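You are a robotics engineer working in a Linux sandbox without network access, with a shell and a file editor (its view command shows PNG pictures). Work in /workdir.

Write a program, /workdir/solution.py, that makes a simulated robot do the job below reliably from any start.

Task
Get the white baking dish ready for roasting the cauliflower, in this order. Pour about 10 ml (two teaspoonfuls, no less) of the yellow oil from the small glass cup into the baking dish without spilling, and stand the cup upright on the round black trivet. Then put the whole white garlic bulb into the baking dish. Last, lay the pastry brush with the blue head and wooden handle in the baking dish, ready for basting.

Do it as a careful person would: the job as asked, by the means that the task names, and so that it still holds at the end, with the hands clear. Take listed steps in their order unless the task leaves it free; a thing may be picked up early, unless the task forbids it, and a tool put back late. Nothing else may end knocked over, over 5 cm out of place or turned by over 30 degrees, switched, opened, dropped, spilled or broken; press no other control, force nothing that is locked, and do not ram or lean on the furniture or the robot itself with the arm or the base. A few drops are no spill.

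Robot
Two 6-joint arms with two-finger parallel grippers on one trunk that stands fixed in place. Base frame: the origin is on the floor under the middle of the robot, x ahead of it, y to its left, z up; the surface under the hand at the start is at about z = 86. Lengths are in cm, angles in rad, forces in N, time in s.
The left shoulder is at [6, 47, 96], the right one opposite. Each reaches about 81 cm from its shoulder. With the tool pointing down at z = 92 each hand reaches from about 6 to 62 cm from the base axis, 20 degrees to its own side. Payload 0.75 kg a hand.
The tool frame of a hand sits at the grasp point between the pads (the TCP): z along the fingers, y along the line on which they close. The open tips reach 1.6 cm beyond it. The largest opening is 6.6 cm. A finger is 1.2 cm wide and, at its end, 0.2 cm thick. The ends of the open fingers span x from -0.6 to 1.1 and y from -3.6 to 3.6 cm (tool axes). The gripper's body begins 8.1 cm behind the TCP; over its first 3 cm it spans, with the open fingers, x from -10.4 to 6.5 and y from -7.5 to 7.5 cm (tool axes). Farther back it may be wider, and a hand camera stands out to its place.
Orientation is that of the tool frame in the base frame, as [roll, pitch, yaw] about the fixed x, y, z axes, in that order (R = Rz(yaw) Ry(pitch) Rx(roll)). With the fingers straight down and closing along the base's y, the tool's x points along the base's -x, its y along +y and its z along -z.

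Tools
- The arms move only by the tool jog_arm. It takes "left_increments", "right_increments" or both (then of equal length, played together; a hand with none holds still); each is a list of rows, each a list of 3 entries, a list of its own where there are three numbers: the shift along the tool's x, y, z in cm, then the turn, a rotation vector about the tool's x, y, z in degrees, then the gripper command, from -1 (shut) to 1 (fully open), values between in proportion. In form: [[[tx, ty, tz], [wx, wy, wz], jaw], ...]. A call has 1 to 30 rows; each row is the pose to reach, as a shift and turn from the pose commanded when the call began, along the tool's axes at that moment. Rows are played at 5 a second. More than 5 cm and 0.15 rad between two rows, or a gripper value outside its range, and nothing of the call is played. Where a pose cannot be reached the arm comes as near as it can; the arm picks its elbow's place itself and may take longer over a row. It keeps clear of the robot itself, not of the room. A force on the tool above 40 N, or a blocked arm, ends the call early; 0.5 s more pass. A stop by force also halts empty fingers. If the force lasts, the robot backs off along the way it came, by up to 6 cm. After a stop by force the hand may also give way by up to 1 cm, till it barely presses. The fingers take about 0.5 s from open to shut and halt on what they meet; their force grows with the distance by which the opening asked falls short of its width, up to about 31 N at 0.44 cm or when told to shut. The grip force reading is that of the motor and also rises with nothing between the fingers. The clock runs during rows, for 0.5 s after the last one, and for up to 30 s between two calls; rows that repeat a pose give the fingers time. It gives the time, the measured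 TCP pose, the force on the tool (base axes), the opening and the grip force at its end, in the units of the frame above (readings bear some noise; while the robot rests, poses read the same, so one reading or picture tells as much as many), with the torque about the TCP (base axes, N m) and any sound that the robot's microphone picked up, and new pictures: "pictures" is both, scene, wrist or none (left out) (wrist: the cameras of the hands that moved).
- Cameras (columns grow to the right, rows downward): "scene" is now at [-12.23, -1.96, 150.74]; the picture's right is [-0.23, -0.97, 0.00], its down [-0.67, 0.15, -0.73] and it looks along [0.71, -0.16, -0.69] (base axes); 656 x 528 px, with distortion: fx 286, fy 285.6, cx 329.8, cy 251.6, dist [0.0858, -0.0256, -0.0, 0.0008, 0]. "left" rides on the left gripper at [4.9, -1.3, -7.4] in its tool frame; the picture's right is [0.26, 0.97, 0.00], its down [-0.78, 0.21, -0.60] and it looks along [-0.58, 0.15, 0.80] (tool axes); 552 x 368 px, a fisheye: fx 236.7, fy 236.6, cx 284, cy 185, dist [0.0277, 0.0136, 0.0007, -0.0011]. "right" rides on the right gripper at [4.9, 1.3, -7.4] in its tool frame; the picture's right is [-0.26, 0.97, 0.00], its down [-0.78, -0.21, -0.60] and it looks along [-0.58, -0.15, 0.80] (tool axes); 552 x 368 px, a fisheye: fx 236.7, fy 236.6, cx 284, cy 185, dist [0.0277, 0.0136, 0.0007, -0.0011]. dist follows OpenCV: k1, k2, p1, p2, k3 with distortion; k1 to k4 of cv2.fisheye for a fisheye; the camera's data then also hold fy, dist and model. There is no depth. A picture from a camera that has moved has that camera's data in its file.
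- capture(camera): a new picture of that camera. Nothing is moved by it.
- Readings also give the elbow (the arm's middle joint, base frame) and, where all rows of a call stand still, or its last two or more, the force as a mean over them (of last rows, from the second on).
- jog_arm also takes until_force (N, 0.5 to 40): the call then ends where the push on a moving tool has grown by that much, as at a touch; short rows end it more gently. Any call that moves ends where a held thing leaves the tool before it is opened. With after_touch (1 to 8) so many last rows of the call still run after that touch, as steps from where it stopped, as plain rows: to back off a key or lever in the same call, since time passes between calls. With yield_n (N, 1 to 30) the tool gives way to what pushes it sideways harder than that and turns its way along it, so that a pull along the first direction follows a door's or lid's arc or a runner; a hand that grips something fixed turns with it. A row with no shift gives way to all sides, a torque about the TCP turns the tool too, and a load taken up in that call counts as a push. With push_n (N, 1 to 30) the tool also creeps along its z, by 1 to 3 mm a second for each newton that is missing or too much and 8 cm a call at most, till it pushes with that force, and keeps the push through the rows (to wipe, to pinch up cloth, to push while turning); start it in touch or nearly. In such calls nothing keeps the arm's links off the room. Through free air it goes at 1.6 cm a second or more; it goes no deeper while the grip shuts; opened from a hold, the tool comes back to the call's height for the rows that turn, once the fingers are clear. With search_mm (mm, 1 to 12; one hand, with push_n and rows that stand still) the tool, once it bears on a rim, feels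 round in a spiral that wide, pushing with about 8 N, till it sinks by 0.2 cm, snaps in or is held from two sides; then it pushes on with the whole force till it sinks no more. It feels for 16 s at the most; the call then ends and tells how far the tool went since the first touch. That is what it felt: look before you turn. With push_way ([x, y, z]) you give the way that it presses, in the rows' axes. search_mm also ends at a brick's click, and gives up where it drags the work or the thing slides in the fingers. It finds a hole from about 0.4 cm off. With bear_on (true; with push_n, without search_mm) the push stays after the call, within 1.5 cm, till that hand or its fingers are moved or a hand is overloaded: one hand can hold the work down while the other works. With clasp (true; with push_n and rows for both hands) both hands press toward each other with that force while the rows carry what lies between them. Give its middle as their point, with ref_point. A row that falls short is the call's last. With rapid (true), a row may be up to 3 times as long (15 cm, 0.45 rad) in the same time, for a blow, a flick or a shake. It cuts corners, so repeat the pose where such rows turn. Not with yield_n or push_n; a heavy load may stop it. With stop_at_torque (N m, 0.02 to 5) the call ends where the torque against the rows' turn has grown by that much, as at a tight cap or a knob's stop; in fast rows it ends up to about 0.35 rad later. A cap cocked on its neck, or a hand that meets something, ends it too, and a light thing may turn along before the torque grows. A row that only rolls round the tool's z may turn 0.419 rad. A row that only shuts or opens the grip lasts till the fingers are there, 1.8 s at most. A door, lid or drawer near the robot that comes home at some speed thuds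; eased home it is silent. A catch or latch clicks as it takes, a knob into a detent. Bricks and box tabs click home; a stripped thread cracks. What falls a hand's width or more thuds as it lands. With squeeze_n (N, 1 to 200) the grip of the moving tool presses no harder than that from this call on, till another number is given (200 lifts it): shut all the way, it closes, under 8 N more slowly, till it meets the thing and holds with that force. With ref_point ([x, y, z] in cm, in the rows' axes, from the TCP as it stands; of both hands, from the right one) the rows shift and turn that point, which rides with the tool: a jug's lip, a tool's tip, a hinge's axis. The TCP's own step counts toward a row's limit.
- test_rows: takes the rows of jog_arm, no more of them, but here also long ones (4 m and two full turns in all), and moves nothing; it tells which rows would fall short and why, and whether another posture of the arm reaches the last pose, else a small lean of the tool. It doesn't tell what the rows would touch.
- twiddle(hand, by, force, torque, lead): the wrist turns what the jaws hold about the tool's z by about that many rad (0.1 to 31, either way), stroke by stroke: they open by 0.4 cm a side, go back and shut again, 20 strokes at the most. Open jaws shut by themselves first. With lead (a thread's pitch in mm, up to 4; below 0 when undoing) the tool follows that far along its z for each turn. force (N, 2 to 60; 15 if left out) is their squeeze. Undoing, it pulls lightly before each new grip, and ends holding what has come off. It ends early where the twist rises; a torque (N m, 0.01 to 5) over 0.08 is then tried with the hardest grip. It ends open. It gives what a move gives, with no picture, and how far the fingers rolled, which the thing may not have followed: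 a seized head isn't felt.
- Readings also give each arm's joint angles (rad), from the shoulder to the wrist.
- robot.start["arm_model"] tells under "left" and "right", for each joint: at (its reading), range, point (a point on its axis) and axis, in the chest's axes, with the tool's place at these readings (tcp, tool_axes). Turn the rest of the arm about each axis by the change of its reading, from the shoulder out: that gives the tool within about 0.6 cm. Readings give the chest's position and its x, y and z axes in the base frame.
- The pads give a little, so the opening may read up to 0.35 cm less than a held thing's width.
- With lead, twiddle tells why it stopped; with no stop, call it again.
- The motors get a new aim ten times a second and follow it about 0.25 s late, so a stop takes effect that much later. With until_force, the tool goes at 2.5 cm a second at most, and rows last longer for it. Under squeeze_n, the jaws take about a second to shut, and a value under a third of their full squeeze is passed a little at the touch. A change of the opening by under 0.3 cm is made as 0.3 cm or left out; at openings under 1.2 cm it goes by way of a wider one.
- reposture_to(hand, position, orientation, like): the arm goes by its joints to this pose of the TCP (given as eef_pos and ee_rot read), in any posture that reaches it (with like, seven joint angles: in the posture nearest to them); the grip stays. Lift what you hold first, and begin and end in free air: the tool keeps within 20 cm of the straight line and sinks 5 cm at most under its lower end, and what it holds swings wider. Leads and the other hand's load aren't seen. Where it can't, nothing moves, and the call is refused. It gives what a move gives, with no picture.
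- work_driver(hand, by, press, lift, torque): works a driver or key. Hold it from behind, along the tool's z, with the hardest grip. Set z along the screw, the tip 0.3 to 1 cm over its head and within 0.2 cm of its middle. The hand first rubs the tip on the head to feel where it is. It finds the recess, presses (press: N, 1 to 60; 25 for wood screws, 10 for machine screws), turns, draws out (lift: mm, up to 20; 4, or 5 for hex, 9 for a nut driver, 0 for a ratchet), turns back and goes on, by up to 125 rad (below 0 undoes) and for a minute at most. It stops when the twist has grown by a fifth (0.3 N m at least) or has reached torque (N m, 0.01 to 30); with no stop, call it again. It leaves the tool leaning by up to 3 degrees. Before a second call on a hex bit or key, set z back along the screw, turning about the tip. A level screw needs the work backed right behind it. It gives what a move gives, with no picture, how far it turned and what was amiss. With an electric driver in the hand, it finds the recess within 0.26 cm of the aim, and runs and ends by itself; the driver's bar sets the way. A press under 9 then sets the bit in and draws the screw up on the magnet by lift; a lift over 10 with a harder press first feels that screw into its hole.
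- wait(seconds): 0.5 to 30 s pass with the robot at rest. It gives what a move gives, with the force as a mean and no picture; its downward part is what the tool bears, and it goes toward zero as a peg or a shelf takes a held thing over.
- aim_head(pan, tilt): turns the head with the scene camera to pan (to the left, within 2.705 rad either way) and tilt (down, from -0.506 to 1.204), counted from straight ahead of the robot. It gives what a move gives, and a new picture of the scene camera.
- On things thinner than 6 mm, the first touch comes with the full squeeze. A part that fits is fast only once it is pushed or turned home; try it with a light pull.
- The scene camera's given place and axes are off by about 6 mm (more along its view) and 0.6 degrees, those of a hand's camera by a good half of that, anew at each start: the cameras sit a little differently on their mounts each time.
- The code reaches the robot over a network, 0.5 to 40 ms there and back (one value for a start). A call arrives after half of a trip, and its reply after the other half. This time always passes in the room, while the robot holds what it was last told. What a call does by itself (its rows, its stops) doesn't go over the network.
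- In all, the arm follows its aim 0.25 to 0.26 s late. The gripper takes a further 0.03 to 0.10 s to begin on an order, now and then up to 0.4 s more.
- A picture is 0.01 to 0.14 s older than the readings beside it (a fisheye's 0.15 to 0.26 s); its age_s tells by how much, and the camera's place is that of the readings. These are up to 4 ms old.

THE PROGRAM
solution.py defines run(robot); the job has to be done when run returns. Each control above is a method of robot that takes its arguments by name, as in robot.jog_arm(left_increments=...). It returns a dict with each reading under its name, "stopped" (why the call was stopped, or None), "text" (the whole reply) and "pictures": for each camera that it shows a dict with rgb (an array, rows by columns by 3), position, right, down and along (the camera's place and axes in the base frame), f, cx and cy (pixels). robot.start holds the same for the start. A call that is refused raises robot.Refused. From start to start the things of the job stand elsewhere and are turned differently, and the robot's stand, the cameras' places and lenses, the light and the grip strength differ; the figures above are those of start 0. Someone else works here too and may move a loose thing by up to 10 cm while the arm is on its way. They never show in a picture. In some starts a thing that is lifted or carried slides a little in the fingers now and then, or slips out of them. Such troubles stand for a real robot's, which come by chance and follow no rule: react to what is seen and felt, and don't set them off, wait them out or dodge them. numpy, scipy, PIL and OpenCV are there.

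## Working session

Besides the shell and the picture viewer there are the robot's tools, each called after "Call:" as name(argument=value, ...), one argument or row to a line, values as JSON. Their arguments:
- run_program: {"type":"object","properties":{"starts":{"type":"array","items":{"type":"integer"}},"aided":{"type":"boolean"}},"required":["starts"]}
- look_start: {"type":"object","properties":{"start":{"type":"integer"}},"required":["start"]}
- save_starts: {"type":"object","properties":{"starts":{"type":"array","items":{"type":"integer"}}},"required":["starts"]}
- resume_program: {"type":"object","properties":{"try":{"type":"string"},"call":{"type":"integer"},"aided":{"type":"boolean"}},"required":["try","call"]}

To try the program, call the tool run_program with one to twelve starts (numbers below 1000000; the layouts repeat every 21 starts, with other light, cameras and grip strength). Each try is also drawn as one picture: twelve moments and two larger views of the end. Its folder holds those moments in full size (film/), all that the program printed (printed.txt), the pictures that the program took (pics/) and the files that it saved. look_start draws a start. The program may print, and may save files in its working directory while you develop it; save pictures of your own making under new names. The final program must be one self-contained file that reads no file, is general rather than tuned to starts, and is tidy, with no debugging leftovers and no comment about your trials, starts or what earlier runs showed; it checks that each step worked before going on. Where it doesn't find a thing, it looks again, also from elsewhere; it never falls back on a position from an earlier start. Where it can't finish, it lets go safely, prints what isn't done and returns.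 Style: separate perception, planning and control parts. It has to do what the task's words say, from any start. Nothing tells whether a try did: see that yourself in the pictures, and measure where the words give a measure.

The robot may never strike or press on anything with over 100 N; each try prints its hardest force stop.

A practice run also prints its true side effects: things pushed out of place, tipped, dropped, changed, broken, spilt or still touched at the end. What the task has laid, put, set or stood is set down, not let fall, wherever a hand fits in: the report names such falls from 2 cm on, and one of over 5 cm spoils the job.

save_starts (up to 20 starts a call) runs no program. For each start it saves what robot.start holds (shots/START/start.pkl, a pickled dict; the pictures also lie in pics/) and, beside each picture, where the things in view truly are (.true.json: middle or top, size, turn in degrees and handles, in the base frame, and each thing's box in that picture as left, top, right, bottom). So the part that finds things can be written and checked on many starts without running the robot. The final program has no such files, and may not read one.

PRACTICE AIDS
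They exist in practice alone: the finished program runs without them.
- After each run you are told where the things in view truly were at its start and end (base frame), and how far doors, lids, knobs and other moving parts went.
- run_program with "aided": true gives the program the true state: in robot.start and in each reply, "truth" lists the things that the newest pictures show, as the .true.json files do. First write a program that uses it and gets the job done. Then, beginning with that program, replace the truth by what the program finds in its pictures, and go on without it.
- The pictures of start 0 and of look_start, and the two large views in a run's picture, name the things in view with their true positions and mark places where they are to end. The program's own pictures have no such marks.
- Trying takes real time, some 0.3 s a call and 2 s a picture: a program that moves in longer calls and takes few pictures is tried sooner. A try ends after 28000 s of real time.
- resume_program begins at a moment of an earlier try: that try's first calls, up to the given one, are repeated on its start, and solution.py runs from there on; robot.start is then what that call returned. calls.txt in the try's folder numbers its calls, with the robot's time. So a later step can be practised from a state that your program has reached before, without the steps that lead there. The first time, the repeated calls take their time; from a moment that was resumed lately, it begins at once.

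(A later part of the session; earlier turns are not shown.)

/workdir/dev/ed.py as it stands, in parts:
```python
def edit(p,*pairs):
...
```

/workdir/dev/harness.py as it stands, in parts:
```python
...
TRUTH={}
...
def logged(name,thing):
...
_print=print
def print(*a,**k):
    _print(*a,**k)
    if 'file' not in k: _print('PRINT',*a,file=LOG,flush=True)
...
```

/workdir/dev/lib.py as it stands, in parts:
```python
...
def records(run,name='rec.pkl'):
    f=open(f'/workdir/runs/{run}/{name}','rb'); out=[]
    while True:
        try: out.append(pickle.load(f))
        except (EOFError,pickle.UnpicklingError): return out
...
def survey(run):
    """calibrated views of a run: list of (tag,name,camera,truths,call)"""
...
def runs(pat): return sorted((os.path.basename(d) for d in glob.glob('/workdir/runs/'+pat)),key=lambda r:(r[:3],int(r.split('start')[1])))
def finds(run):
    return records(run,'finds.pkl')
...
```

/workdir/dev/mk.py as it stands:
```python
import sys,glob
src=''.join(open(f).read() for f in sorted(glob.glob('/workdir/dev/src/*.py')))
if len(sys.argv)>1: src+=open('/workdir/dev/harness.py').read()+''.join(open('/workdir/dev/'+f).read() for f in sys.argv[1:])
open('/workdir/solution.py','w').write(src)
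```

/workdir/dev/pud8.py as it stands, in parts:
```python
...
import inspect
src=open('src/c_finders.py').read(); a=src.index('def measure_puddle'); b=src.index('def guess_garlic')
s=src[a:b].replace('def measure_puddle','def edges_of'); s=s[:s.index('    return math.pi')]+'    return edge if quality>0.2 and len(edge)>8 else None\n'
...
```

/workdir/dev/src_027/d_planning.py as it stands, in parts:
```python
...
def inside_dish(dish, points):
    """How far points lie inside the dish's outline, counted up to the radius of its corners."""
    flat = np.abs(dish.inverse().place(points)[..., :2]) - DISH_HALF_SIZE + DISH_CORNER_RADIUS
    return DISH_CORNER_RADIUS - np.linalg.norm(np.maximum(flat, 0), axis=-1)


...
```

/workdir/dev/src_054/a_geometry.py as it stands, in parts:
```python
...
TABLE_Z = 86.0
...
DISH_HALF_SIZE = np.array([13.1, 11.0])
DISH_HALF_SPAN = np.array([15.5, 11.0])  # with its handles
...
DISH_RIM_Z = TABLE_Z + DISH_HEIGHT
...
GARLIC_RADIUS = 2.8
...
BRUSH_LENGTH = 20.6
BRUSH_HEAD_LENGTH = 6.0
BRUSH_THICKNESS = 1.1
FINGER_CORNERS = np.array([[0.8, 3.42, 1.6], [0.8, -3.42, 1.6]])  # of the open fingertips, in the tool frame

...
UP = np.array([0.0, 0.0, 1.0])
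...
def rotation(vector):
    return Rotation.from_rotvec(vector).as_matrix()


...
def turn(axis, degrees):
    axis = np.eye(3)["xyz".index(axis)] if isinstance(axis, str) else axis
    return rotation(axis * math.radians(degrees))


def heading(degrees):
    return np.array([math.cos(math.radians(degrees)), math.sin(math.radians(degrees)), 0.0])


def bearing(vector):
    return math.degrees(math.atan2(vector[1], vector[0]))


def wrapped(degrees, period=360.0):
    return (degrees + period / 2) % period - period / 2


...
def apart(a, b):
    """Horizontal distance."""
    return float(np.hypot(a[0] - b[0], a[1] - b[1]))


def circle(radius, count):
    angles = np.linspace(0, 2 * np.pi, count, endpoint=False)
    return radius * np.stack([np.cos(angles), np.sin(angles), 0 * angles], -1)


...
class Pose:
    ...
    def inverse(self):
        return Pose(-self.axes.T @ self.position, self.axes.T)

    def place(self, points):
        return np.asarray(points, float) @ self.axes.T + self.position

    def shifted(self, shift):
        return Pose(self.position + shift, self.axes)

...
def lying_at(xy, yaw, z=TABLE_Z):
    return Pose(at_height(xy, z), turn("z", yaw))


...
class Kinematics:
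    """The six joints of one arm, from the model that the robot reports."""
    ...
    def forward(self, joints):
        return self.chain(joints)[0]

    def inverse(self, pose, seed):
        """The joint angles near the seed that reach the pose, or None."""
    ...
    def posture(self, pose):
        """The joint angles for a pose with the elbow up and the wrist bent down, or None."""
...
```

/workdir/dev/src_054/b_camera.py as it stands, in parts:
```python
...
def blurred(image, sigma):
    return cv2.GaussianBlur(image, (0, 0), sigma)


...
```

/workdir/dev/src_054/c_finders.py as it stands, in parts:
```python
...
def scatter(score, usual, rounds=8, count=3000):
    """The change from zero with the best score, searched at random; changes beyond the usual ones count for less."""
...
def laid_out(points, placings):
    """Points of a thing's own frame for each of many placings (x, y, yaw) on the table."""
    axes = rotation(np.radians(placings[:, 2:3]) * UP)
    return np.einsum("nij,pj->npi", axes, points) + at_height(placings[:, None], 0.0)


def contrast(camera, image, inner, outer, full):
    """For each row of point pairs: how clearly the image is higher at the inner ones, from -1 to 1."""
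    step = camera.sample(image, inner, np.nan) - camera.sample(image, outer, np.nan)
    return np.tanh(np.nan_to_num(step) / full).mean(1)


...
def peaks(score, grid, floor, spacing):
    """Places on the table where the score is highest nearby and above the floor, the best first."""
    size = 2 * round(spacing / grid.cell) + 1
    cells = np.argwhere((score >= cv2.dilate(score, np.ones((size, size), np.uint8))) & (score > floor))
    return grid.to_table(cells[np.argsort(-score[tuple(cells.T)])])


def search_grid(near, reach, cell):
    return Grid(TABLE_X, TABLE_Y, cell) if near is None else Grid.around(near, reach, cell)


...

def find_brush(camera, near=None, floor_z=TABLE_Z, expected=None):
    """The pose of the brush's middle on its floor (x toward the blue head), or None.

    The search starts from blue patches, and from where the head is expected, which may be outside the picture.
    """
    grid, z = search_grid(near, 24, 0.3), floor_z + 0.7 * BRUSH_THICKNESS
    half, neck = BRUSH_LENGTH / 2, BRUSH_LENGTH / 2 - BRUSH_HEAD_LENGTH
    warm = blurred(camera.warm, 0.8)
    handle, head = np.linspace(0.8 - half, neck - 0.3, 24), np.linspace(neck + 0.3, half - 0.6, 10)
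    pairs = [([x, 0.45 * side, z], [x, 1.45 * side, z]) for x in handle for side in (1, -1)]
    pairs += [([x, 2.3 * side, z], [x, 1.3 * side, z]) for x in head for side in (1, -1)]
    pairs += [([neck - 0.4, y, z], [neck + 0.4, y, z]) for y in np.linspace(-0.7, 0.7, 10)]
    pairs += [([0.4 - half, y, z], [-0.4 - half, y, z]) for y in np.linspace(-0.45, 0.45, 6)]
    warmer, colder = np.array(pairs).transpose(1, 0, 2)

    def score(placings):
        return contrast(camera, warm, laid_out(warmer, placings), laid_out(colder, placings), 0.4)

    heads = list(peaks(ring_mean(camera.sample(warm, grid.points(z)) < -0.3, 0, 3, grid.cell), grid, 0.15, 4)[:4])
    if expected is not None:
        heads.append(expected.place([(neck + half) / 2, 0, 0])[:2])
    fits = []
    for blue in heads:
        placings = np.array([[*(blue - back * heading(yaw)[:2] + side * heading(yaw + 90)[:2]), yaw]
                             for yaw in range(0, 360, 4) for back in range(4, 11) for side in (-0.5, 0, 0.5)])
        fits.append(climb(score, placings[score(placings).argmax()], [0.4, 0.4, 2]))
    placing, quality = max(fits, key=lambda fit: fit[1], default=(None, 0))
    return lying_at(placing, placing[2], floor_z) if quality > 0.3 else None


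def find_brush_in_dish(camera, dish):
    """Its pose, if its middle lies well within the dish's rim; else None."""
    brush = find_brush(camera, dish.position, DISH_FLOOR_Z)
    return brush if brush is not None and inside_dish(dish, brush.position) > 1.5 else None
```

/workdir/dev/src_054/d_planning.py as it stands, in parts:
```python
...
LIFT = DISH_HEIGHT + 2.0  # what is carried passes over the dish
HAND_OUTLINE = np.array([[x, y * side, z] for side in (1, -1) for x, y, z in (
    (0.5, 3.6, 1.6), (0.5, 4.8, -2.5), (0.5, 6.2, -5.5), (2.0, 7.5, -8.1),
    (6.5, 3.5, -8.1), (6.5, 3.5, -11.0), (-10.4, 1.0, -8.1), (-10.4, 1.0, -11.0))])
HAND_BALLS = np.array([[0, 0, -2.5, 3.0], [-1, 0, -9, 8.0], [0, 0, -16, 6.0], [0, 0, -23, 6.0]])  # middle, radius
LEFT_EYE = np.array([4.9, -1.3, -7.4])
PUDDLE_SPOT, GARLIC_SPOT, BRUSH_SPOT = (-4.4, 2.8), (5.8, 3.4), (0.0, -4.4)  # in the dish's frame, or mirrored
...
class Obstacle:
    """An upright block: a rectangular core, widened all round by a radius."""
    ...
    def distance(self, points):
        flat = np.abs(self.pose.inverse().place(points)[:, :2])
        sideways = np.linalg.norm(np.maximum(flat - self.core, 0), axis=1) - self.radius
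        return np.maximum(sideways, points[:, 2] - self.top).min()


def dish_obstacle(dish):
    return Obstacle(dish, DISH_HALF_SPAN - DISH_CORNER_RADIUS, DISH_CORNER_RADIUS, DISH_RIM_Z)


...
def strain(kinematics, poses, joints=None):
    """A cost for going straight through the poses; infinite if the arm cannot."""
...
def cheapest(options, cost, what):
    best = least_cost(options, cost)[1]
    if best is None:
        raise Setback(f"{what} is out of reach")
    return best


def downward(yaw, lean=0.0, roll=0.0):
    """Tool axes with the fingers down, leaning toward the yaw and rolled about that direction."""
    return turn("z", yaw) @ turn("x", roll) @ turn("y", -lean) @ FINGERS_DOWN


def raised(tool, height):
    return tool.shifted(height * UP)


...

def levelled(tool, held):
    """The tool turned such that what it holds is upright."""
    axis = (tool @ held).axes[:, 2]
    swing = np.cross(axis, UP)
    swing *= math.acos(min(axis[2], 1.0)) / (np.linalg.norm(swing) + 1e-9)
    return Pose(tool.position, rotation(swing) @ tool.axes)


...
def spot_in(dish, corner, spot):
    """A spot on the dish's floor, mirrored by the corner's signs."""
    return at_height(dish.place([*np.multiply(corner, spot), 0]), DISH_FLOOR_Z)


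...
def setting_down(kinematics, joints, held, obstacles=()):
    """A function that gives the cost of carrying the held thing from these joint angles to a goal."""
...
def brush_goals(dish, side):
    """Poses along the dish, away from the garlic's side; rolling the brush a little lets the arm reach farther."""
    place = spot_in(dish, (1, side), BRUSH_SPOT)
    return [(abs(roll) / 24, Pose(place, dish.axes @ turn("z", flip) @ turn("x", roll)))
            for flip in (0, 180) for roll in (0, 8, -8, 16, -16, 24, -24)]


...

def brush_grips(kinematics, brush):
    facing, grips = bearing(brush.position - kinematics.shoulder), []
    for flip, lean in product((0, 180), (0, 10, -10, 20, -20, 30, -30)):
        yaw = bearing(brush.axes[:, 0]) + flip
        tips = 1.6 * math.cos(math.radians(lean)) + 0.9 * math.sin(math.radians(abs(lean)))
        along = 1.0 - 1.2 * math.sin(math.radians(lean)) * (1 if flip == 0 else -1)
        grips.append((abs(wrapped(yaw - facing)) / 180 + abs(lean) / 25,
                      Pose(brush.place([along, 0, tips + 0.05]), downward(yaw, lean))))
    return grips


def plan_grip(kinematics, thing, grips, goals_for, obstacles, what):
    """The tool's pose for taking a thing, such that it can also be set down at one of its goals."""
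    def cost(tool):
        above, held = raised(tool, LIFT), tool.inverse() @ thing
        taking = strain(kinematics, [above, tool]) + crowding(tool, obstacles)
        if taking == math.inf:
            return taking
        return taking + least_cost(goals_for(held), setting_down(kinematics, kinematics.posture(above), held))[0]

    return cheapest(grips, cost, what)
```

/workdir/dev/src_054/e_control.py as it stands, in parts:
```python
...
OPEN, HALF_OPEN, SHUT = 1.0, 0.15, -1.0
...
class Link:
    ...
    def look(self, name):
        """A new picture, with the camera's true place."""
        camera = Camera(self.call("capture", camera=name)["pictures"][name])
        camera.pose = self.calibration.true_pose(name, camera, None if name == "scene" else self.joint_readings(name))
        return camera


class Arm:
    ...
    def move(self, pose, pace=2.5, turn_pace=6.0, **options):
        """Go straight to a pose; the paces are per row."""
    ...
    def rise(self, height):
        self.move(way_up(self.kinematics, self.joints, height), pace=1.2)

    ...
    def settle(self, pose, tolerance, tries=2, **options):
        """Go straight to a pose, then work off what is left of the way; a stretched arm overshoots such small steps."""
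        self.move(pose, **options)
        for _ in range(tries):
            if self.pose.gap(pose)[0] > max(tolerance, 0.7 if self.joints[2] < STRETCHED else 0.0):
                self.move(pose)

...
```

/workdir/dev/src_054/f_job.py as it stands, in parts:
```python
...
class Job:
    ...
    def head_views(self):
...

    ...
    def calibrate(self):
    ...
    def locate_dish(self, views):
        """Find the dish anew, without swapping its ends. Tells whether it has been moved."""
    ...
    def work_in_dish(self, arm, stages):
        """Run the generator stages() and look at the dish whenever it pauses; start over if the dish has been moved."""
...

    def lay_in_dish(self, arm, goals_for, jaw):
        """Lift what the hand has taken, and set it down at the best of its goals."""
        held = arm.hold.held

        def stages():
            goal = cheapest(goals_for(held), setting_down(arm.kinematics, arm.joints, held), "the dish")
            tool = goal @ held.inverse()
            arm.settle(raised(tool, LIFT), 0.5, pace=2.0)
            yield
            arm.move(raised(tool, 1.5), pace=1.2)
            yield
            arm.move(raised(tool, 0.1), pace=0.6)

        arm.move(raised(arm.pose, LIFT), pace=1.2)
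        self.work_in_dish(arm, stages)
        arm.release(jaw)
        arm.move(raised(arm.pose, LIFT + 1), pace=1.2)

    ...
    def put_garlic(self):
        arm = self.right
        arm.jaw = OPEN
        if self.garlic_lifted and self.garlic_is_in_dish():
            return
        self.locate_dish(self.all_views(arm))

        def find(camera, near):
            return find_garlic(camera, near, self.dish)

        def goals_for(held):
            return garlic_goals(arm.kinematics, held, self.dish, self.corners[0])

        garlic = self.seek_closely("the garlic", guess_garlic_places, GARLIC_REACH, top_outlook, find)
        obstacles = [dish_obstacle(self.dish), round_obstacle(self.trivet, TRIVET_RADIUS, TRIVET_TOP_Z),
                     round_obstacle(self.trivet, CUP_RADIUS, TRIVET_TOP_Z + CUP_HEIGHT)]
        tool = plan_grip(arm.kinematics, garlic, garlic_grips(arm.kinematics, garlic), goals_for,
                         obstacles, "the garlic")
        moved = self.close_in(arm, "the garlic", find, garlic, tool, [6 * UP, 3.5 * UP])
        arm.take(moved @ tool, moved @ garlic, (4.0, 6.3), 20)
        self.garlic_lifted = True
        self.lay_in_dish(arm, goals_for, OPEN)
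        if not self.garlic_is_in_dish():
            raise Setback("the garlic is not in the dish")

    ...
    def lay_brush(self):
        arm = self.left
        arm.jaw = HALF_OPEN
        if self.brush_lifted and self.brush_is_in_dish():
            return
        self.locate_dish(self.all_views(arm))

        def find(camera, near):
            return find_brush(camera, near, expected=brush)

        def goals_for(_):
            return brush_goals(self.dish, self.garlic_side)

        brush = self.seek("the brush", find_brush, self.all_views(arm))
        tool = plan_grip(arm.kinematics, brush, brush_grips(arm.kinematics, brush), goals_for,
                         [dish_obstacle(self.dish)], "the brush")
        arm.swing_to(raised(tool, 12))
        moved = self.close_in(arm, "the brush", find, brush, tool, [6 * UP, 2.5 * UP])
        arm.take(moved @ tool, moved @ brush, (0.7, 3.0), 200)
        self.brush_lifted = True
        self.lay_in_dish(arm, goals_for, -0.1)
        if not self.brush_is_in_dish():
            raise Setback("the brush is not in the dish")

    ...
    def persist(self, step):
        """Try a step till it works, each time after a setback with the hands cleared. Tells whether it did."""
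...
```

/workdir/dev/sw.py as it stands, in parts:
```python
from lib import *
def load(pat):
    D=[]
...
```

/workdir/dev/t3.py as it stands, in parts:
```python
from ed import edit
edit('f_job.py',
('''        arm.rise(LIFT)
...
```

View /workdir/dev/v.png

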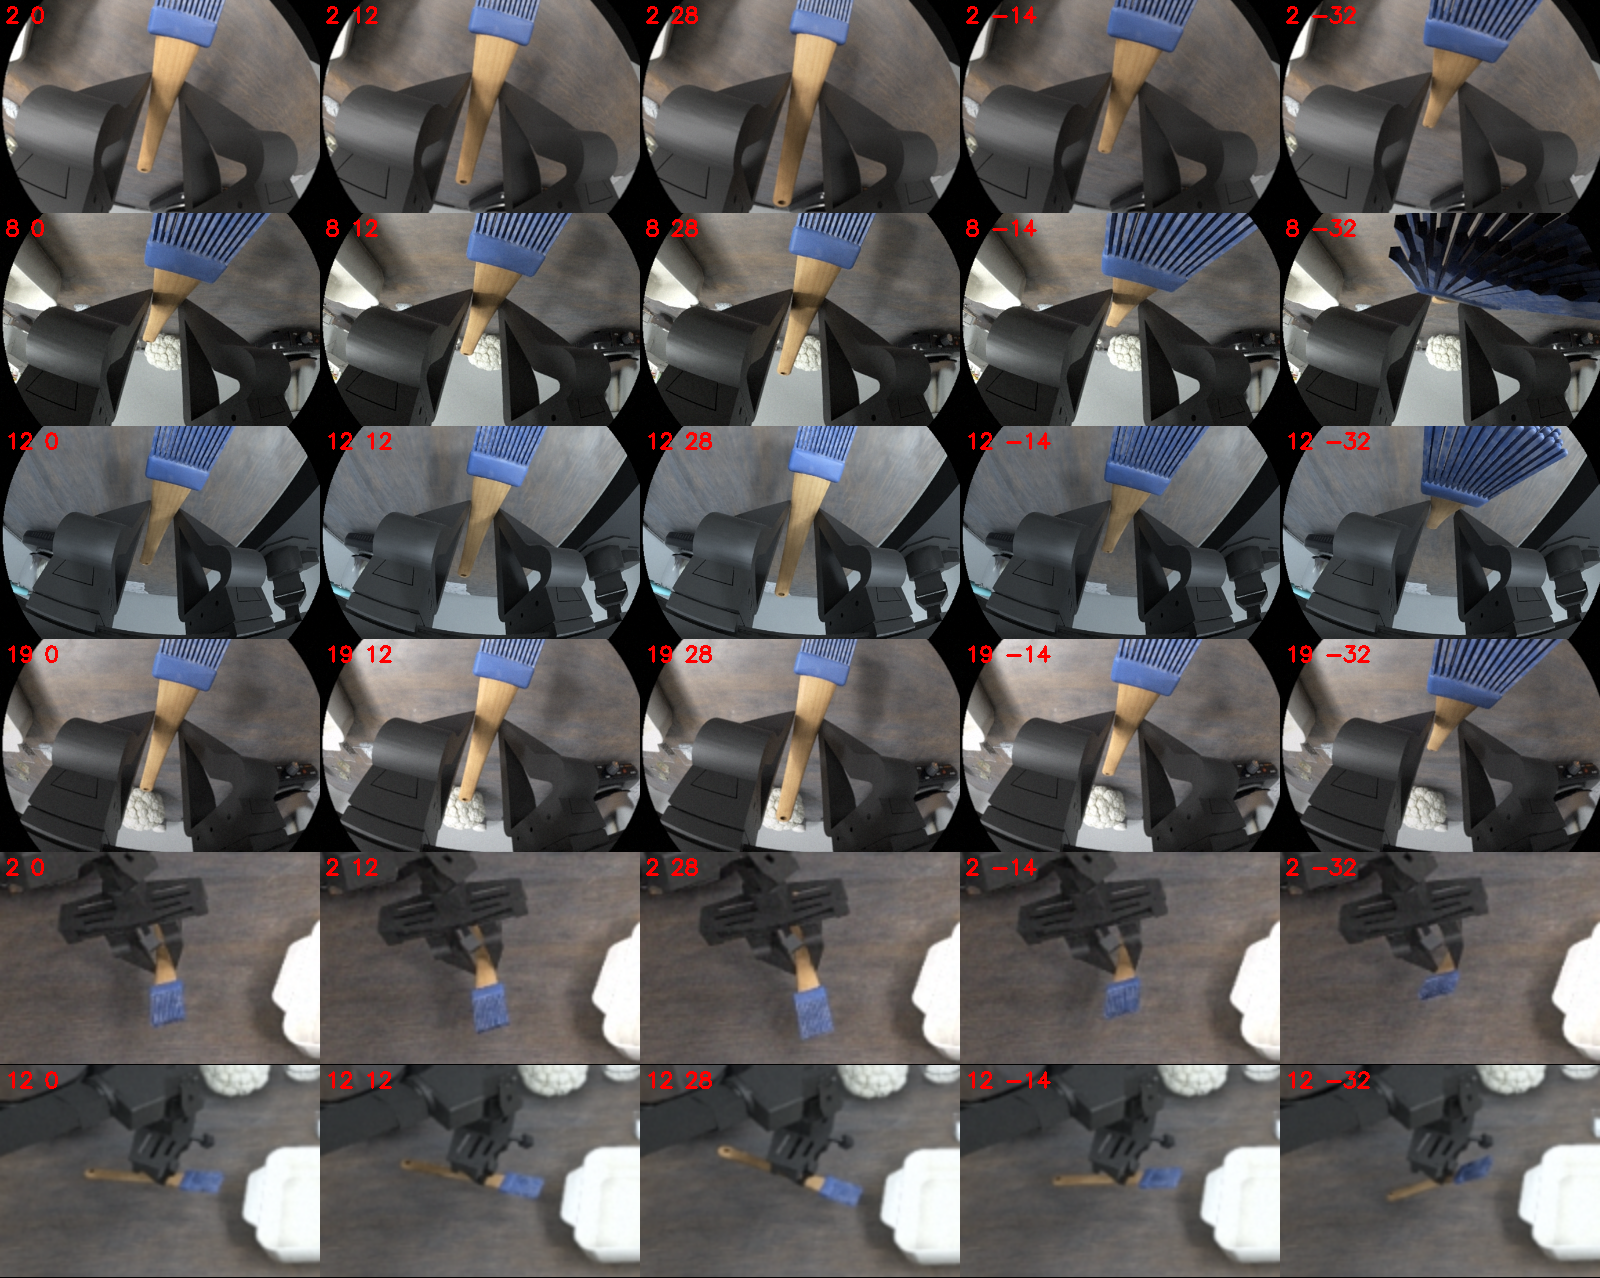

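```bash
cd /workdir/dev; python - <<'E'
from ed import edit
edit('c_finders.py',
(('def find_brush(camera, near=None','    heads = list(peaks('),'''def brush_edges():
    """Pairs of points across the brush's outline, in its frame; the first of each pair is warmer in colour."""
    z, half, neck = 0.7 * BRUSH_THICKNESS, BRUSH_LENGTH / 2, BRUSH_LENGTH / 2 - BRUSH_HEAD_LENGTH
    handle, head = np.linspace(0.8 - half, neck - 0.3, 24), np.linspace(neck + 0.3, half - 0.6, 10)
    pairs = [([x, 0.45 * side, z], [x, 1.45 * side, z]) for x in handle for side in (1, -1)]
    pairs += [([x, 2.3 * side, z], [x, 1.3 * side, z]) for x in head for side in (1, -1)]
    pairs += [([neck - 0.4, y, z], [neck + 0.4, y, z]) for y in np.linspace(-0.7, 0.7, 10)]
    pairs += [([0.4 - half, y, z], [-0.4 - half, y, z]) for y in np.linspace(-0.45, 0.45, 6)]
    return np.array(pairs).transpose(1, 0, 2)


def find_brush(camera, near=None, floor_z=TABLE_Z, expected=None):
    """The pose of the brush's middle on its floor (x toward the blue head), or None.

    The search starts from blue patches, and from where the head is expected, which may be outside the picture.
    """
    grid, z = search_grid(near, 24, 0.3), floor_z + 0.7 * BRUSH_THICKNESS
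    warm, (warmer, colder) = blurred(camera.warm, 0.8), brush_edges() + floor_z * UP

    def score(placings):
        return contrast(camera, warm, laid_out(warmer, placings), laid_out(colder, placings), 0.4)

'''),
('expected.place([(neck + half) / 2, 0, 0])','expected.place([(BRUSH_LENGTH - BRUSH_HEAD_LENGTH) / 2, 0, 0])'))
E
cat > sw2.py <<'E'
from sw import *
def find_held_brush(camera, expected, mode=0):
    warm,(warmer,colder)=blurred(camera.warm,0.8),brush_edges()
    if mode>=1: warm=np.clip(warm,-0.7,0.7)
    if mode>=2:
        half=BRUSH_LENGTH/2; z=0.7*BRUSH_THICKNESS
        ex=np.array([([0.5-half,y,z],[-1.0-half,y,z]) for y in np.linspace(-0.3,0.3,10)]+[([half+1,y,z],[half-0.6,y,z]) for y in np.linspace(-0.7,0.7,10)]).transpose(1,0,2)
        warmer,colder=np.r_[warmer,ex[0]],np.r_[colder,ex[1]]
    def swings(ch): return rotation(np.radians(np.c_[0*ch[:,0],ch[:,:2]]))
    def score(ch):
        a,b=(expected.place(np.einsum('nij,pj->npi',swings(ch),p)+ch[:,None,2:]) for p in (warmer,colder))
        return contrast(camera,warm,a,b,0.4)
    ch,q=scatter(score,[20,3,0.7,0.3,0.4])
    return ch,q,score(np.zeros((1,5)))[0]
D=load('055_*')
for mode in (0,2):
  E=[]
  for r,tag,cams,tool,held,t in D:
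    ch,q,q0=find_held_brush(cams[0],tool@held,mode)
    E.append(abs(ch[0])-t['tilt'])
    if tag==0 or abs(E[-1])>4: print(r,tag,t['tilt'],ch,'%.2f %.2f'%(q,q0))
  print(mode,np.mean(E),np.std(E),np.abs(E).max())
E
time python sw2.py
```

```text
2 0 0 [ 2.33  0.11 -0.18 -0.05 -0.39] 0.74 0.72
2 28 21 [25.95 -0.52 -0.06 -0.08  0.14] 0.74 0.55
4 0 1 [ 0.15  0.06  0.07  0.05 -0.12] 0.75 0.72
4 28 21 [27.78 -0.13  0.01 -0.06 -0.09] 0.79 0.46
6 0 0 [12.03  2.49  0.75 -0.03 -0.01] 0.62 0.60
6 12 7 [ 1.87  1.38  0.27 -0.05  0.02] 0.61 0.58
6 28 24 [-15.41   1.8    0.15  -0.09  -0.16] 0.59 0.35
6 -14 11 [23.5   3.46  0.96 -0.09  0.15] 0.64 0.41
6 -32 28 [35.73  4.09  1.31 -0.04 -0.06] 0.66 0.16
8 0 1 [ 0.01 -0.68 -0.33 -0.25 -0.07] 0.72 0.67
12 0 0 [ 0.26 -0.18 -0.07  0.   -0.1 ] 0.76 0.76
12 28 23 [27.29 -1.38 -0.2  -0.07  0.31] 0.76 0.46
13 0 0 [-0.31 -0.8  -0.24  0.07 -0.11] 0.77 0.75
16 0 1 [ 1.74  0.39  0.5  -0.24 -0.33] 0.55 0.35
19 0 0 [ 0.14  0.24  0.03 -0.08 -0.03] 0.73 0.72
20 0 1 [10.58  2.26  0.97  0.04  0.18] 0.63 0.58
20 -14 9 [21.06  3.36  1.02 -0.09  0.39] 0.65 0.46
20 -32 27 [32.79  3.52  1.18 -0.    0.24] 0.63 0.06
0 2.1278524926337816 4.02928904233203 12.496439314011582
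2 0 0 [ 2.26  0.39 -0.18 -0.09 -0.39] 0.69 0.67
2 28 21 [25.71 -0.08 -0.06 -0.12  0.16] 0.69 0.45
4 0 1 [-0.05 -0.51  0.05  0.12 -0.11] 0.69 0.65
4 28 21 [27.7  -0.3   0.01 -0.07 -0.11] 0.72 0.37
6 0 0 [ 2.4   0.63  0.23  0.01 -0.12] 0.58 0.55
6 28 24 [-16.58   1.69   0.12  -0.07  -0.16] 0.56 0.28
8 0 1 [ 0.1   0.46 -0.05 -0.12 -0.04] 0.65 0.61
12 0 0 [ 0.26 -0.09 -0.06  0.   -0.08] 0.69 0.69
12 28 23 [27.26 -1.23 -0.2  -0.08  0.31] 0.69 0.37
13 0 0 [-0.5  -0.63 -0.23  0.07 -0.07] 0.70 0.68
16 0 1 [ 1.63  0.07  0.38 -0.25 -0.35] 0.51 0.32
19 0 0 [-0.2   0.57  0.04 -0.09  0.02] 0.67 0.66
20 0 1 [ 1.94  0.35  0.6   0.04 -0.15] 0.57 0.53
2 0.856367919920555 2.2498733100986557 7.415074089487206
real	1m9.940s
user	0m59.134s
sys	0m10.246s
```

```bash
cd /workdir/dev; python - <<'E'
from ed import edit
edit('c_finders.py',
('''def find_brush_in_dish(camera, dish):''','''def measure_brush_droop(camera, expected):
    """How much lower than expected an end of the held brush hangs, as it may have swung between the fingers."""
    warm, pinch = blurred(camera.warm, 0.8), np.array([BRUSH_BALANCE, 0, BRUSH_THICKNESS / 2])
    ends = np.array([[BRUSH_LENGTH / 2, 0, 0], [-BRUSH_LENGTH / 2, 0, 0]])

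    def changed(points, changes):
        axes = rotation(np.radians(np.pad(changes[:, :2], ((0, 0), (1, 0)))))
        return np.einsum("nij,pj->npi", axes, points - pinch) + pinch + changes[:, None, 2:]

    def score(changes):
        return contrast(camera, warm, *(expected.place(changed(side, changes)) for side in brush_edges()), 0.4)

    change, _ = scatter(score, [20, 3, 0.7, 0.3, 0.4], rounds=6, count=1500)
    return max(0.0, -changed(ends, change[None])[..., 2].min())


def find_brush_in_dish(camera, dish):'''),
('''    pairs += [([0.4 - half, y, z], [-0.4 - half, y, z]) for y in np.linspace(-0.45, 0.45, 6)]
''','''    pairs += [([0.4 - half, y, z], [-0.4 - half, y, z]) for y in np.linspace(-0.45, 0.45, 6)]
    pairs += [([half + 1.0, y, z], [half - 0.6, y, z]) for y in np.linspace(-0.7, 0.7, 10)]
'''))
edit('a_geometry.py',('BRUSH_THICKNESS = 1.1\n','BRUSH_WIDTH, BRUSH_THICKNESS = 3.6, 1.1\nBRUSH_BALANCE = 1.0  # where it is best held, from its middle toward the head\n'))
E
cat > sw3.py <<'E'
from sw import *
D=load('055_*'); E=[]; t0=time.time()
for r,tag,cams,tool,held,t in D:
    d=measure_brush_droop(cams[0],tool@held); true=(tool@held).position[2]-t['foot_top_z'][0]
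    E.append(d-true)
    if tag==0 or abs(E[-1])>0.7: print(r,tag,t['tilt'],'%.2f true %.2f'%(d,true))
print(np.mean(E),np.std(E),np.min(E),np.max(E),(time.time()-t0)/len(D))
E
python sw3.py
cat > fb.py <<'E'
from lib import *
import lib
Q=[];_c=climb
def cl(*a,**k): r=_c(*a,**k); Q.append(r[1]); return r
lib.climb=cl
out=[]
for pat in sys.argv[1:]:
  for r in runs(pat):
    S={v[4]:v for v in survey(r)}; last=None
    for name,n,_,_,args,res in finds(r):
        if name!='find_brush': continue
        args=[Pose(*a) if isinstance(a,tuple) else a for a in args]; c=S[n][2]; Q.clear()
        f=lib.find_brush(c,*args,**({'expected':last} if c.fisheye and len(args)==1 else {}))
        if len(args)==0 and res is not None: last=Pose(*res)
        if (f is None)!=(res is None): print('DIFF',r,n,f,res,max(Q,default=0))
        elif f is not None:
            d=Pose(*res).inverse()@f; out.append((c.fisheye,len(args),d.position[0],d.position[1],bearing(d.axes[:,0]),max(Q)))
out=np.array(out,float)
for k in sorted({(a,b) for a,b in out[:,:2]}):
    o=out[(out[:,0]==k[0])&(out[:,1]==k[1])]; print(k,len(o),'mean',o[:,2:].mean(0),'maxabs',np.abs(o[:,2:5]).max(0),'qmin',np.sort(o[:,5])[:4])
E
timeout 550 python fb.py '052_*' '043_*' '055_*'
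```

```text
2 0 0 0.25 true 0.09
4 0 1 0.25 true 0.20
4 28 21 4.08 true 3.13
6 0 0 0.56 true 0.03
6 28 24 3.89 true 5.00
8 0 1 0.10 true 0.11
12 0 0 0.10 true -0.01
13 0 0 0.17 true 0.11
13 28 24 4.03 true 3.27
16 0 1 0.44 true 0.13
19 0 0 0.00 true -0.01
20 0 1 0.58 true 0.10
0.15126361634436583 0.3583165926463301 -1.1161086800158149 0.9521202473848245 0.3381761118423107
(np.float64(0.0), np.float64(0.0)) 44 mean [-0.03  0.    0.06  0.65] maxabs [0.13 0.08 0.5 ] qmin [0.52 0.54 0.55 0.56]
(np.float64(0.0), np.float64(2.0)) 27 mean [-0.07  0.    0.06  0.7 ] maxabs [0.32 0.03 0.37] qmin [0.59 0.63 0.63 0.65]
(np.float64(1.0), np.float64(1.0)) 76 mean [-0.03  0.    0.04  0.65] maxabs [0.54 0.04 1.  ] qmin [0.48 0.55 0.57 0.57]
```

```bash
cd /workdir/dev; python - <<'E'
from ed import edit
edit('d_planning.py',
('''LEFT_EYE =''','''GARLIC_OUTLINE = circle(GARLIC_RADIUS, 12)
BRUSH_OUTLINE = np.array([[x * BRUSH_LENGTH, y * BRUSH_WIDTH, 0] for x in np.linspace(-0.5, 0.5, 9) for y in (-0.5, 0.5)])
LEFT_EYE ='''),
('''def levelled(tool, held):''','''def clear_of_dish(dish, points):
    """Whether points can be lifted straight up without catching on the dish's rim or handles."""
    return inside_dish(dish, points, DISH_HALF_SPAN).max() < -1.2


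def way_out(kinematics, joints, dish, points):
    """The nearest pose, just off the table, at which the held points are clear of the dish."""
    tool, shifts = kinematics.forward(joints), np.concatenate([circle(length, 24) for length in range(1, 13)])
    options = [(np.linalg.norm(shift), tool.shifted(shift + 0.4 * UP))
               for shift in shifts if clear_of_dish(dish, points + shift)]
    return cheapest(options, lambda pose: strain(kinematics, [tool, pose], joints), "a place clear of the dish")


def levelled(tool, held):'''),
('along = 1.0 - 1.2','along = BRUSH_BALANCE - 1.2'))
edit('f_job.py',
(('    def lay_in_dish(self, arm, goals_for, jaw):','            yield\n            arm.move(raised(tool, 1.5)'),'''    def lift(self, arm, outline):
        """Lift what the hand has taken; if it lies under the dish's rim or handle, draw it out first."""
        points = (arm.pose @ arm.hold.held).place(outline)
        if not clear_of_dish(self.dish, points):
            arm.settle(way_out(arm.kinematics, arm.joints, self.dish, points), 0.5, tries=1, pace=0.8)
            arm.hold.origin = arm.joints
        arm.move(raised(arm.pose, LIFT), pace=1.2)

    def lay_in_dish(self, arm, goals_for, jaw, droop=0.0):
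        """Set down what the hand has lifted at the best of its goals; what droops is carried higher by that much."""
        held = arm.hold.held

        def stages():
            goal = cheapest(goals_for(held), setting_down(arm.kinematics, arm.joints, held), "the dish")
            tool = goal @ held.inverse()
            arm.settle(raised(tool, LIFT + droop), 0.5, pace=2.0)
'''),
('''        arm.move(raised(arm.pose, LIFT), pace=1.2)
        self.work_in_dish(arm, stages)''','''        if droop:
            arm.rise(droop)
        self.work_in_dish(arm, stages)'''),
('''        self.lay_in_dish(arm, goals_for, OPEN)''','''        self.lift(arm, GARLIC_OUTLINE)
        self.lay_in_dish(arm, goals_for, OPEN)'''),
('''        self.lay_in_dish(arm, goals_for, -0.1)''','''        self.lift(arm, BRUSH_OUTLINE)
        droop = measure_brush_droop(self.link.look(arm.hand), arm.pose @ arm.hold.held)
        self.lay_in_dish(arm, goals_for, -0.1, 1.2 * droop if droop > 0.8 else 0.0)'''))
E
cat > mc.py <<'E'
from lib import *
import re
from multiprocessing import Pool
# layouts from the reports: dish (x,y,yaw), brush (x,y,yaw)
L=[((35.4,-1.8,-171),(46,23.8,-42)),((38,-6,-90),(40,20,-10)),((33.3,-1.5,-101),(39.5,22.9,-163)),((37.9,-.7,-86),(46.8,27.6,-155)),((35.5,10.4,-174),(47.6,36.7,139)),((37.1,-2.6,113),(43.2,28.6,128)),((35.4,-1.2,0),(30.7,30.9,6)),((35.4,-9.8,1),(46.4,23.7,20)),((34.9,-8.9,174),(43.1,18,161)),((36.2,-12.8,174),(34.5,28.2,-82)),((34.5,4.5,-2),(40.2,30,159)),((40.8,11.9,-89),(36.7,36.1,2)),((42.5,-4.7,87),(45.6,24,-102)),((38,-1,-90),(48.7,21.8,166)),((43,-6,-90),(37.1,20.7,-38)),((37.3,-4,-179),(39.1,24.6,133)),((37,3,-83),(35.1,34.5,74)),((36.2,.2,-106),(37.6,25.2,-176)),((39.2,-10.1,99),(50.9,26.5,103)),((38.6,-11.2,1),(51.3,18.1,171)),((36.3,2.3,-167),(48.2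,24.9,-8))]
st=records('052_start4200')[0][4]; K=Kinematics(st,'left')
def true_gap(dish,tool):
    H=np.array([[x,(y-(1.4 if z>-6 else 0))*s,z] for s in(1,-1) for x,y,z in ((.5,3.6,1.6),(.5,4.2,-.5),(.5,4.8,-2.5),(.5,5.5,-4),(.5,6.2,-5.5),(2,7.5,-8.1),(6.5,3.5,-8.1),(6.5,3.5,-11),(-10.4,1,-8.1),(-10.4,1,-11))])
    body=Obstacle(dish,DISH_HALF_SIZE-3.8,3.8,DISH_RIM_Z); hand=Obstacle(dish,np.array([14.5,5.0]),1.0,DISH_RIM_Z)
    return min(o.distance(tool.place(H)) for o in (body,hand))
def one(seed):
    g=np.random.default_rng(seed); d,b=L[seed%21]; dish=lying_at(d,d[2])
    s=heading(g.uniform(0,360))*g.uniform(4,10); brush=lying_at(np.array(b)+s,b[2]+g.uniform(-8,8))
    pts=brush.place(BRUSH_OUTLINE*[1,.6,1])
    if inside_dish(dish,pts,DISH_HALF_SIZE-1.3).max()>-0.2: return None
    side=1 if apart(spot_in(dish,(1,1),BRUSH_SPOT),K.shoulder)<apart(spot_in(dish,(1,-1),BRUSH_SPOT),K.shoulder) else -1
    t=time.time()
    try: tool=plan_grip(K,brush,brush_grips(K,brush),lambda _:brush_goals(dish,side),[dish_obstacle(dish)],'b')
    except Setback: return seed,None,None,None,time.time()-t
    under=not clear_of_dish(dish,brush.place(BRUSH_OUTLINE)); out=0
    if under:
        try: out=apart(way_out(K,K.posture(tool),dish,brush.place(BRUSH_OUTLINE)).position,tool.position)
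        except Setback: out=-1
    return seed,true_gap(dish,tool),out,brush.inverse().place(tool.position)[0],time.time()-t
if __name__=='__main__':
    with Pool(os.cpu_count()) as p: R=[r for r in p.map(one,range(int(sys.argv[1])),4) if r]
    print(len(R),'unreachable',[(r[0],r[0]%21) for r in R if r[1] is None]); R=[r for r in R if r[1] is not None]
    print('under',sum(r[2]!=0 for r in R),'no way out',sum(r[2]<0 for r in R),'max out',max(r[2] for r in R),'time',max(r[4] for r in R),np.mean([r[4] for r in R]))
    print('gap<0.5',[(r[0],r[0]%21,round(r[1],1),round(r[3],1)) for r in R if r[1]<0.5])
    print('off-centre',sum(abs(r[3]-1)>1.2 for r in R))
E
nproc; OMP_NUM_THREADS=1 OPENBLAS_NUM_THREADS=1 timeout 570 python mc.py 630
```

```text
2
621 unreachable []
under 77 no way out 0 max out 5.0018930846590965 time 1.7784180641174316 0.3479815781020504
gap<0.5 [(23, 2, np.float64(-1.0), np.float64(1.0)), (74, 11, np.float64(0.2), np.float64(1.0)), (76, 13, np.float64(0.1), np.float64(1.2)), (97, 13, np.float64(-0.1), np.float64(0.8)), (137, 11, np.float64(0.2), np.float64(1.0)), (248, 17, np.float64(0.1), np.float64(1.0)), (293, 20, np.float64(-1.3), np.float64(1.0)), (296, 2, np.float64(0.2), np.float64(0.4)), (305, 11, np.float64(-0.9), np.float64(1.0)), (307, 13, np.float64(-1.0), np.float64(0.8)), (401, 2, np.float64(0.3), np.float64(0.4)), (412, 13, np.float64(0.1), np.float64(0.8)), (422, 2, np.float64(0.3), np.float64(0.4)), (473, 11, np.float64(-1.0), np.float64(1.0)), (494, 11, np.float64(-0.0), np.float64(1.2)), (557, 11, np.float64(-0.6), np.float64(1.2)), (568, 1, np.float64(-1.0), np.float64(1.2)), (599, 11, np.float64(-1.0), np.float64(1.0))]
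off-centre 0
```

```bash
cd /workdir/dev; python - <<'E'
from ed import edit
edit('d_planning.py',
(('def brush_grips(kinematics, brush):','def plan_grip('),'''def brush_grips(kinematics, brush):
    """Best where the brush balances, but farther along its handle if the dish leaves no room there."""
    facing, grips = bearing(brush.position - kinematics.shoulder), []
    for flip, lean, aside in product((0, 180), (0, 10, -10, 20, -20, 30, -30), (0.0, 3.5, 7.0)):
        yaw = bearing(brush.axes[:, 0]) + flip
        tips = 1.6 * math.cos(math.radians(lean)) + 0.9 * math.sin(math.radians(abs(lean)))
        along = BRUSH_BALANCE - aside - 1.2 * math.sin(math.radians(lean)) * (1 if flip == 0 else -1)
        grips.append((abs(wrapped(yaw - facing)) / 180 + abs(lean) / 25 + aside / 2,
                      Pose(brush.place([along, 0, tips + 0.05]), downward(yaw, lean))))
    return grips


'''),
('''BRUSH_OUTLINE = np.array([[x * BRUSH_LENGTH, y * BRUSH_WIDTH, 0] for x in np.linspace(-0.5, 0.5, 9) for y in (-0.5, 0.5)])''',
'''BRUSH_OUTLINE = np.array(list(product(np.linspace(-1, 1, 9), (-1, 1), (0,)))) * [BRUSH_LENGTH, BRUSH_WIDTH, 0] / 2'''))
edit('c_finders.py',
('def measure_brush_droop(camera, expected):','def measure_brush_droop(camera, tool, held):'),
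('''    warm, pinch = blurred(camera.warm, 0.8), np.array([BRUSH_BALANCE, 0, BRUSH_THICKNESS / 2])
''','''    warm, expected, pinch = blurred(camera.warm, 0.8), tool @ held, held.inverse().place([0, 0, 1.1])
'''))
edit('f_job.py',('self.link.look(arm.hand), arm.pose @ arm.hold.held)\n        self.lay','self.link.look(arm.hand), arm.pose, arm.hold.held)\n        self.lay'))
s=open('sw3.py').read().replace('cams[0],tool@held)','cams[0],tool,held)'); open('sw3.py','w').write(s)
s=open('mc.py').read()
s=s.replace("    return seed,true_gap(dish,tool),out,brush.inverse().place(tool.position)[0],time.time()-t",
"""    held=tool.inverse()@brush; goal=cheapest(brush_goals(dish,side),setting_down(K,K.posture(raised(tool,LIFT)),held),'d'); P=(goal@held.inverse()).place(HAND_OUTLINE[HAND_OUTLINE[:,2]<-8])
    body=np.maximum(inside_dish(dish,P)-1.5,P[:,2]-DISH_RIM_Z).min()
    return seed,float(true_gap(dish,tool)),out,float(brush.inverse().place(tool.position)[0]),time.time()-t,float(body),round(math.degrees(math.asin(tool.axes[2,0])))""")
s+="""    print('body',[(r[0]%21,round(r[5],1),r[6]) for r in R if r[5]<1.0]); print(np.unique([r[6] for r in R],return_counts=True))
"""
open('mc.py','w').write(s)
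E
python sw3.py | tail -8;  OMP_NUM_THREADS=1 OPENBLAS_NUM_THREADS=1 timeout 500 python mc.py 630
```

```text
8 28 23 4.32 true 3.33
12 0 0 0.05 true -0.01
13 0 0 0.21 true 0.11
13 28 24 4.16 true 3.27
16 0 1 0.58 true 0.13
19 0 0 0.00 true -0.01
20 0 1 0.51 true 0.10
0.1890304849440538 0.41400353046944727 -1.173767660232119 1.0093382255047372 0.3318963937981184
621 unreachable []
under 77 no way out 0 max out 5.0018930846590965 time 3.046180009841919 0.397282003780494
gap<0.5 [(74, 11, 0.2, 1.0), (137, 11, 0.2, 1.0), (248, 17, -1.0, -5.8), (307, 13, 0.5, -6.0), (494, 11, -0.0, 1.2), (568, 1, -1.0, -5.8)]
off-centre 33
body [(7, 1.0, 0), (18, 0.8, -30), (19, 1.0, 0), (14, 0.8, 20), (18, 0.8, -30), (19, 0.6, -10), (7, 1.0, 0), (18, 0.8, -30), (19, 1.0, 0), (7, 1.0, 0), (18, 0.8, -30), (7, 1.0, 0), (18, 0.8, -30), (19, 1.0, 0), (7, 1.0, 0), (18, 0.8, -30), (7, 1.0, 0), (18, 0.8, -30), (19, 1.0, 0), (7, 1.0, 0), (14, 0.8, 20), (18, 0.8, -30), (19, 1.0, 0), (7, 1.0, 0), (11, 0.8, -30), (14, 0.8, 20), (18, 0.8, -30), (19, 1.0, 0), (7, 1.0, 0), (18, 0.8, -30), (7, 1.0, 0), (18, 0.8, -30), (7, 1.0, 0), (14, 0.8, 20), (18, 0.8, -30), (19, 1.0, 0), (7, 1.0, 0), (14, 0.8, 20), (18, 0.8, -30), (7, 1.0, 0), (18, 0.8, -30), (19, 0.6, -10), (20, 0.8, -30), (7, 1.0, 0), (18, 0.8, -30), (19, 1.0, 0), (7, 1.0, 0), (14, 0.8, 20), (18, 0.8, -30), (19, 1.0, 0), (7, 1.0, 0), (18, 0.8, -30), (19, 1.0, 0), (7, 1.0, 0), (14, 0.8, 20), (18, 0.8, -30), (19, 1.0, 0), (7, 1.0, 0), (14, 0.8, 20), (18, 0.8, -30), (19, 1.0, 0), (7, 1.0, 0), (14, 0.8, 20), (18, 0.8, -30), (19, 1.0, 0), (7, 1.0, 0), (14, 0.8, 20), (18, 0.8, -30), (7, 1.0, 0), (14, 0.8, 20), (17, 0.8, -30), (18, 0.8, -30), (7, 1.0, 0), (14, 0.8, 20), (18, 0.8, -30), (7, 1.0, 0), (14, 0.8, 20), (18, 0.8, -30), (19, 1.0, 0), (7, 1.0, 0),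 (14, 0.8, 20), (18, 0.8, -30), (7, 1.0, 0), (14, 0.8, 20), (18, 0.8, -30), (19, 1.0, 0), (7, 1.0, 0), (11, 0.8, -30), (14, 0.8, 20), (18, 0.8, -30), (19, 1.0, 0), (7, 1.0, 0), (18, 0.8, -30), (19, 1.0, 0), (7, 1.0, 0), (14, 0.8, 20), (18, 0.8, -30), (19, 1.0, 0), (7, 1.0, 0), (18, 0.8, -30)]
(array([-30, -20, -10,   0,  10,  20]), array([ 43,  55,  58, 393,  38,  34]))
```

```bash
cd /workdir/dev; cat > x_br.py <<'E'
logged('measure_brush_droop','pastry brush')
def experiment(robot):
    job=Job(robot); job.calibrate(); job.locate_dish(job.head_views()); K=job.left.kinematics
    job.garlic_side=min((1,-1),key=lambda s:apart(spot_in(job.dish,(1,s),BRUSH_SPOT),K.shoulder))
    mode=int(abs(TRUTH['baking dish']['centre'][0])*10+abs(TRUTH['baking dish']['centre'][1])*10)%3
    _print('mode',mode)
    if mode==0:
        g=brush_grips
        globals()['brush_grips']=lambda k,b:[x for x in g(k,b) if b.inverse().place(x[1].position)[0]<-4.5]
    else:
        _lift=job.lift
        def lift(arm,outline):
            _lift(arm,outline); low=raised(arm.pose,-LIFT); tipped=Pose(low.position,low.axes@turn('y',30 if mode==1 else -30))
            arm.move(raised(tipped,LIFT)); arm.move(raised(tipped,0.5),pace=1.0); arm.move(raised(tipped,LIFT)); arm.move(raised(low,LIFT))
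        job.lift=lift
    _print(job.persist(job.lay_brush))
E
echo "logged('measure_brush_droop','pastry brush')" > x_none.py; python mk.py x_none.py
```

```text
(no output)
```

Call:
run_program(
  starts=[520014],
  aided=true,
)

```text
start 520014: the program ran to its end; ended at 274 s after 177 calls; force stops 0; side effects: none; picture: runs/056_start520014/film.png
truly, at the start (base frame, cm): glass oil cup middle [73.1, -34.8, 88.2], turned -82.0 degrees; baking dish middle [42.5, -4.7, 88.7], turned 87.0 degrees; trivet middle [36.8, -45.4, 86.9], turned 167.0 degrees; garlic bulb middle [47.5, -28.1, 88.6], turned 145.0 degrees; pastry brush middle [45.6, 24.0, 86.6], turned -102.0 degrees; hot plate dial middle [64.4, 50.5, 89.2], turned to -0.0 degrees (shut 0.0, open -240.0); steel pot middle [78.5, 53.5, 99.9], turned -90.0 degrees; hot plate middle [78.4, 53.5, 89.7], turned -90.0 degrees
truly, at the end (base frame, cm): glass oil cup middle [37.0, -45.4, 90.0], turned -131.0 degrees; baking dish middle [42.5, -4.7, 88.7], turned 87.0 degrees; trivet middle [36.8, -45.4, 86.9], turned 167.0 degrees; garlic bulb middle [45.8, -10.4, 89.2], turned 163.0 degrees; pastry brush middle [38.0, -4.5, 87.2], turned 89.0 degrees; hot plate dial middle [64.4, 50.5, 89.2], turned to -0.0 degrees (shut 0.0, open -240.0); teaspoon middle [62.5, -63.0, 86.7], turned -86.0 degrees
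truly, parts that move: hot plate dial turns from 0 (shut) to -240 (open) degrees: -0 at the start, -0 to -0 on the way, -0 at the end
Poured about 11.1 ml.
Done.
```

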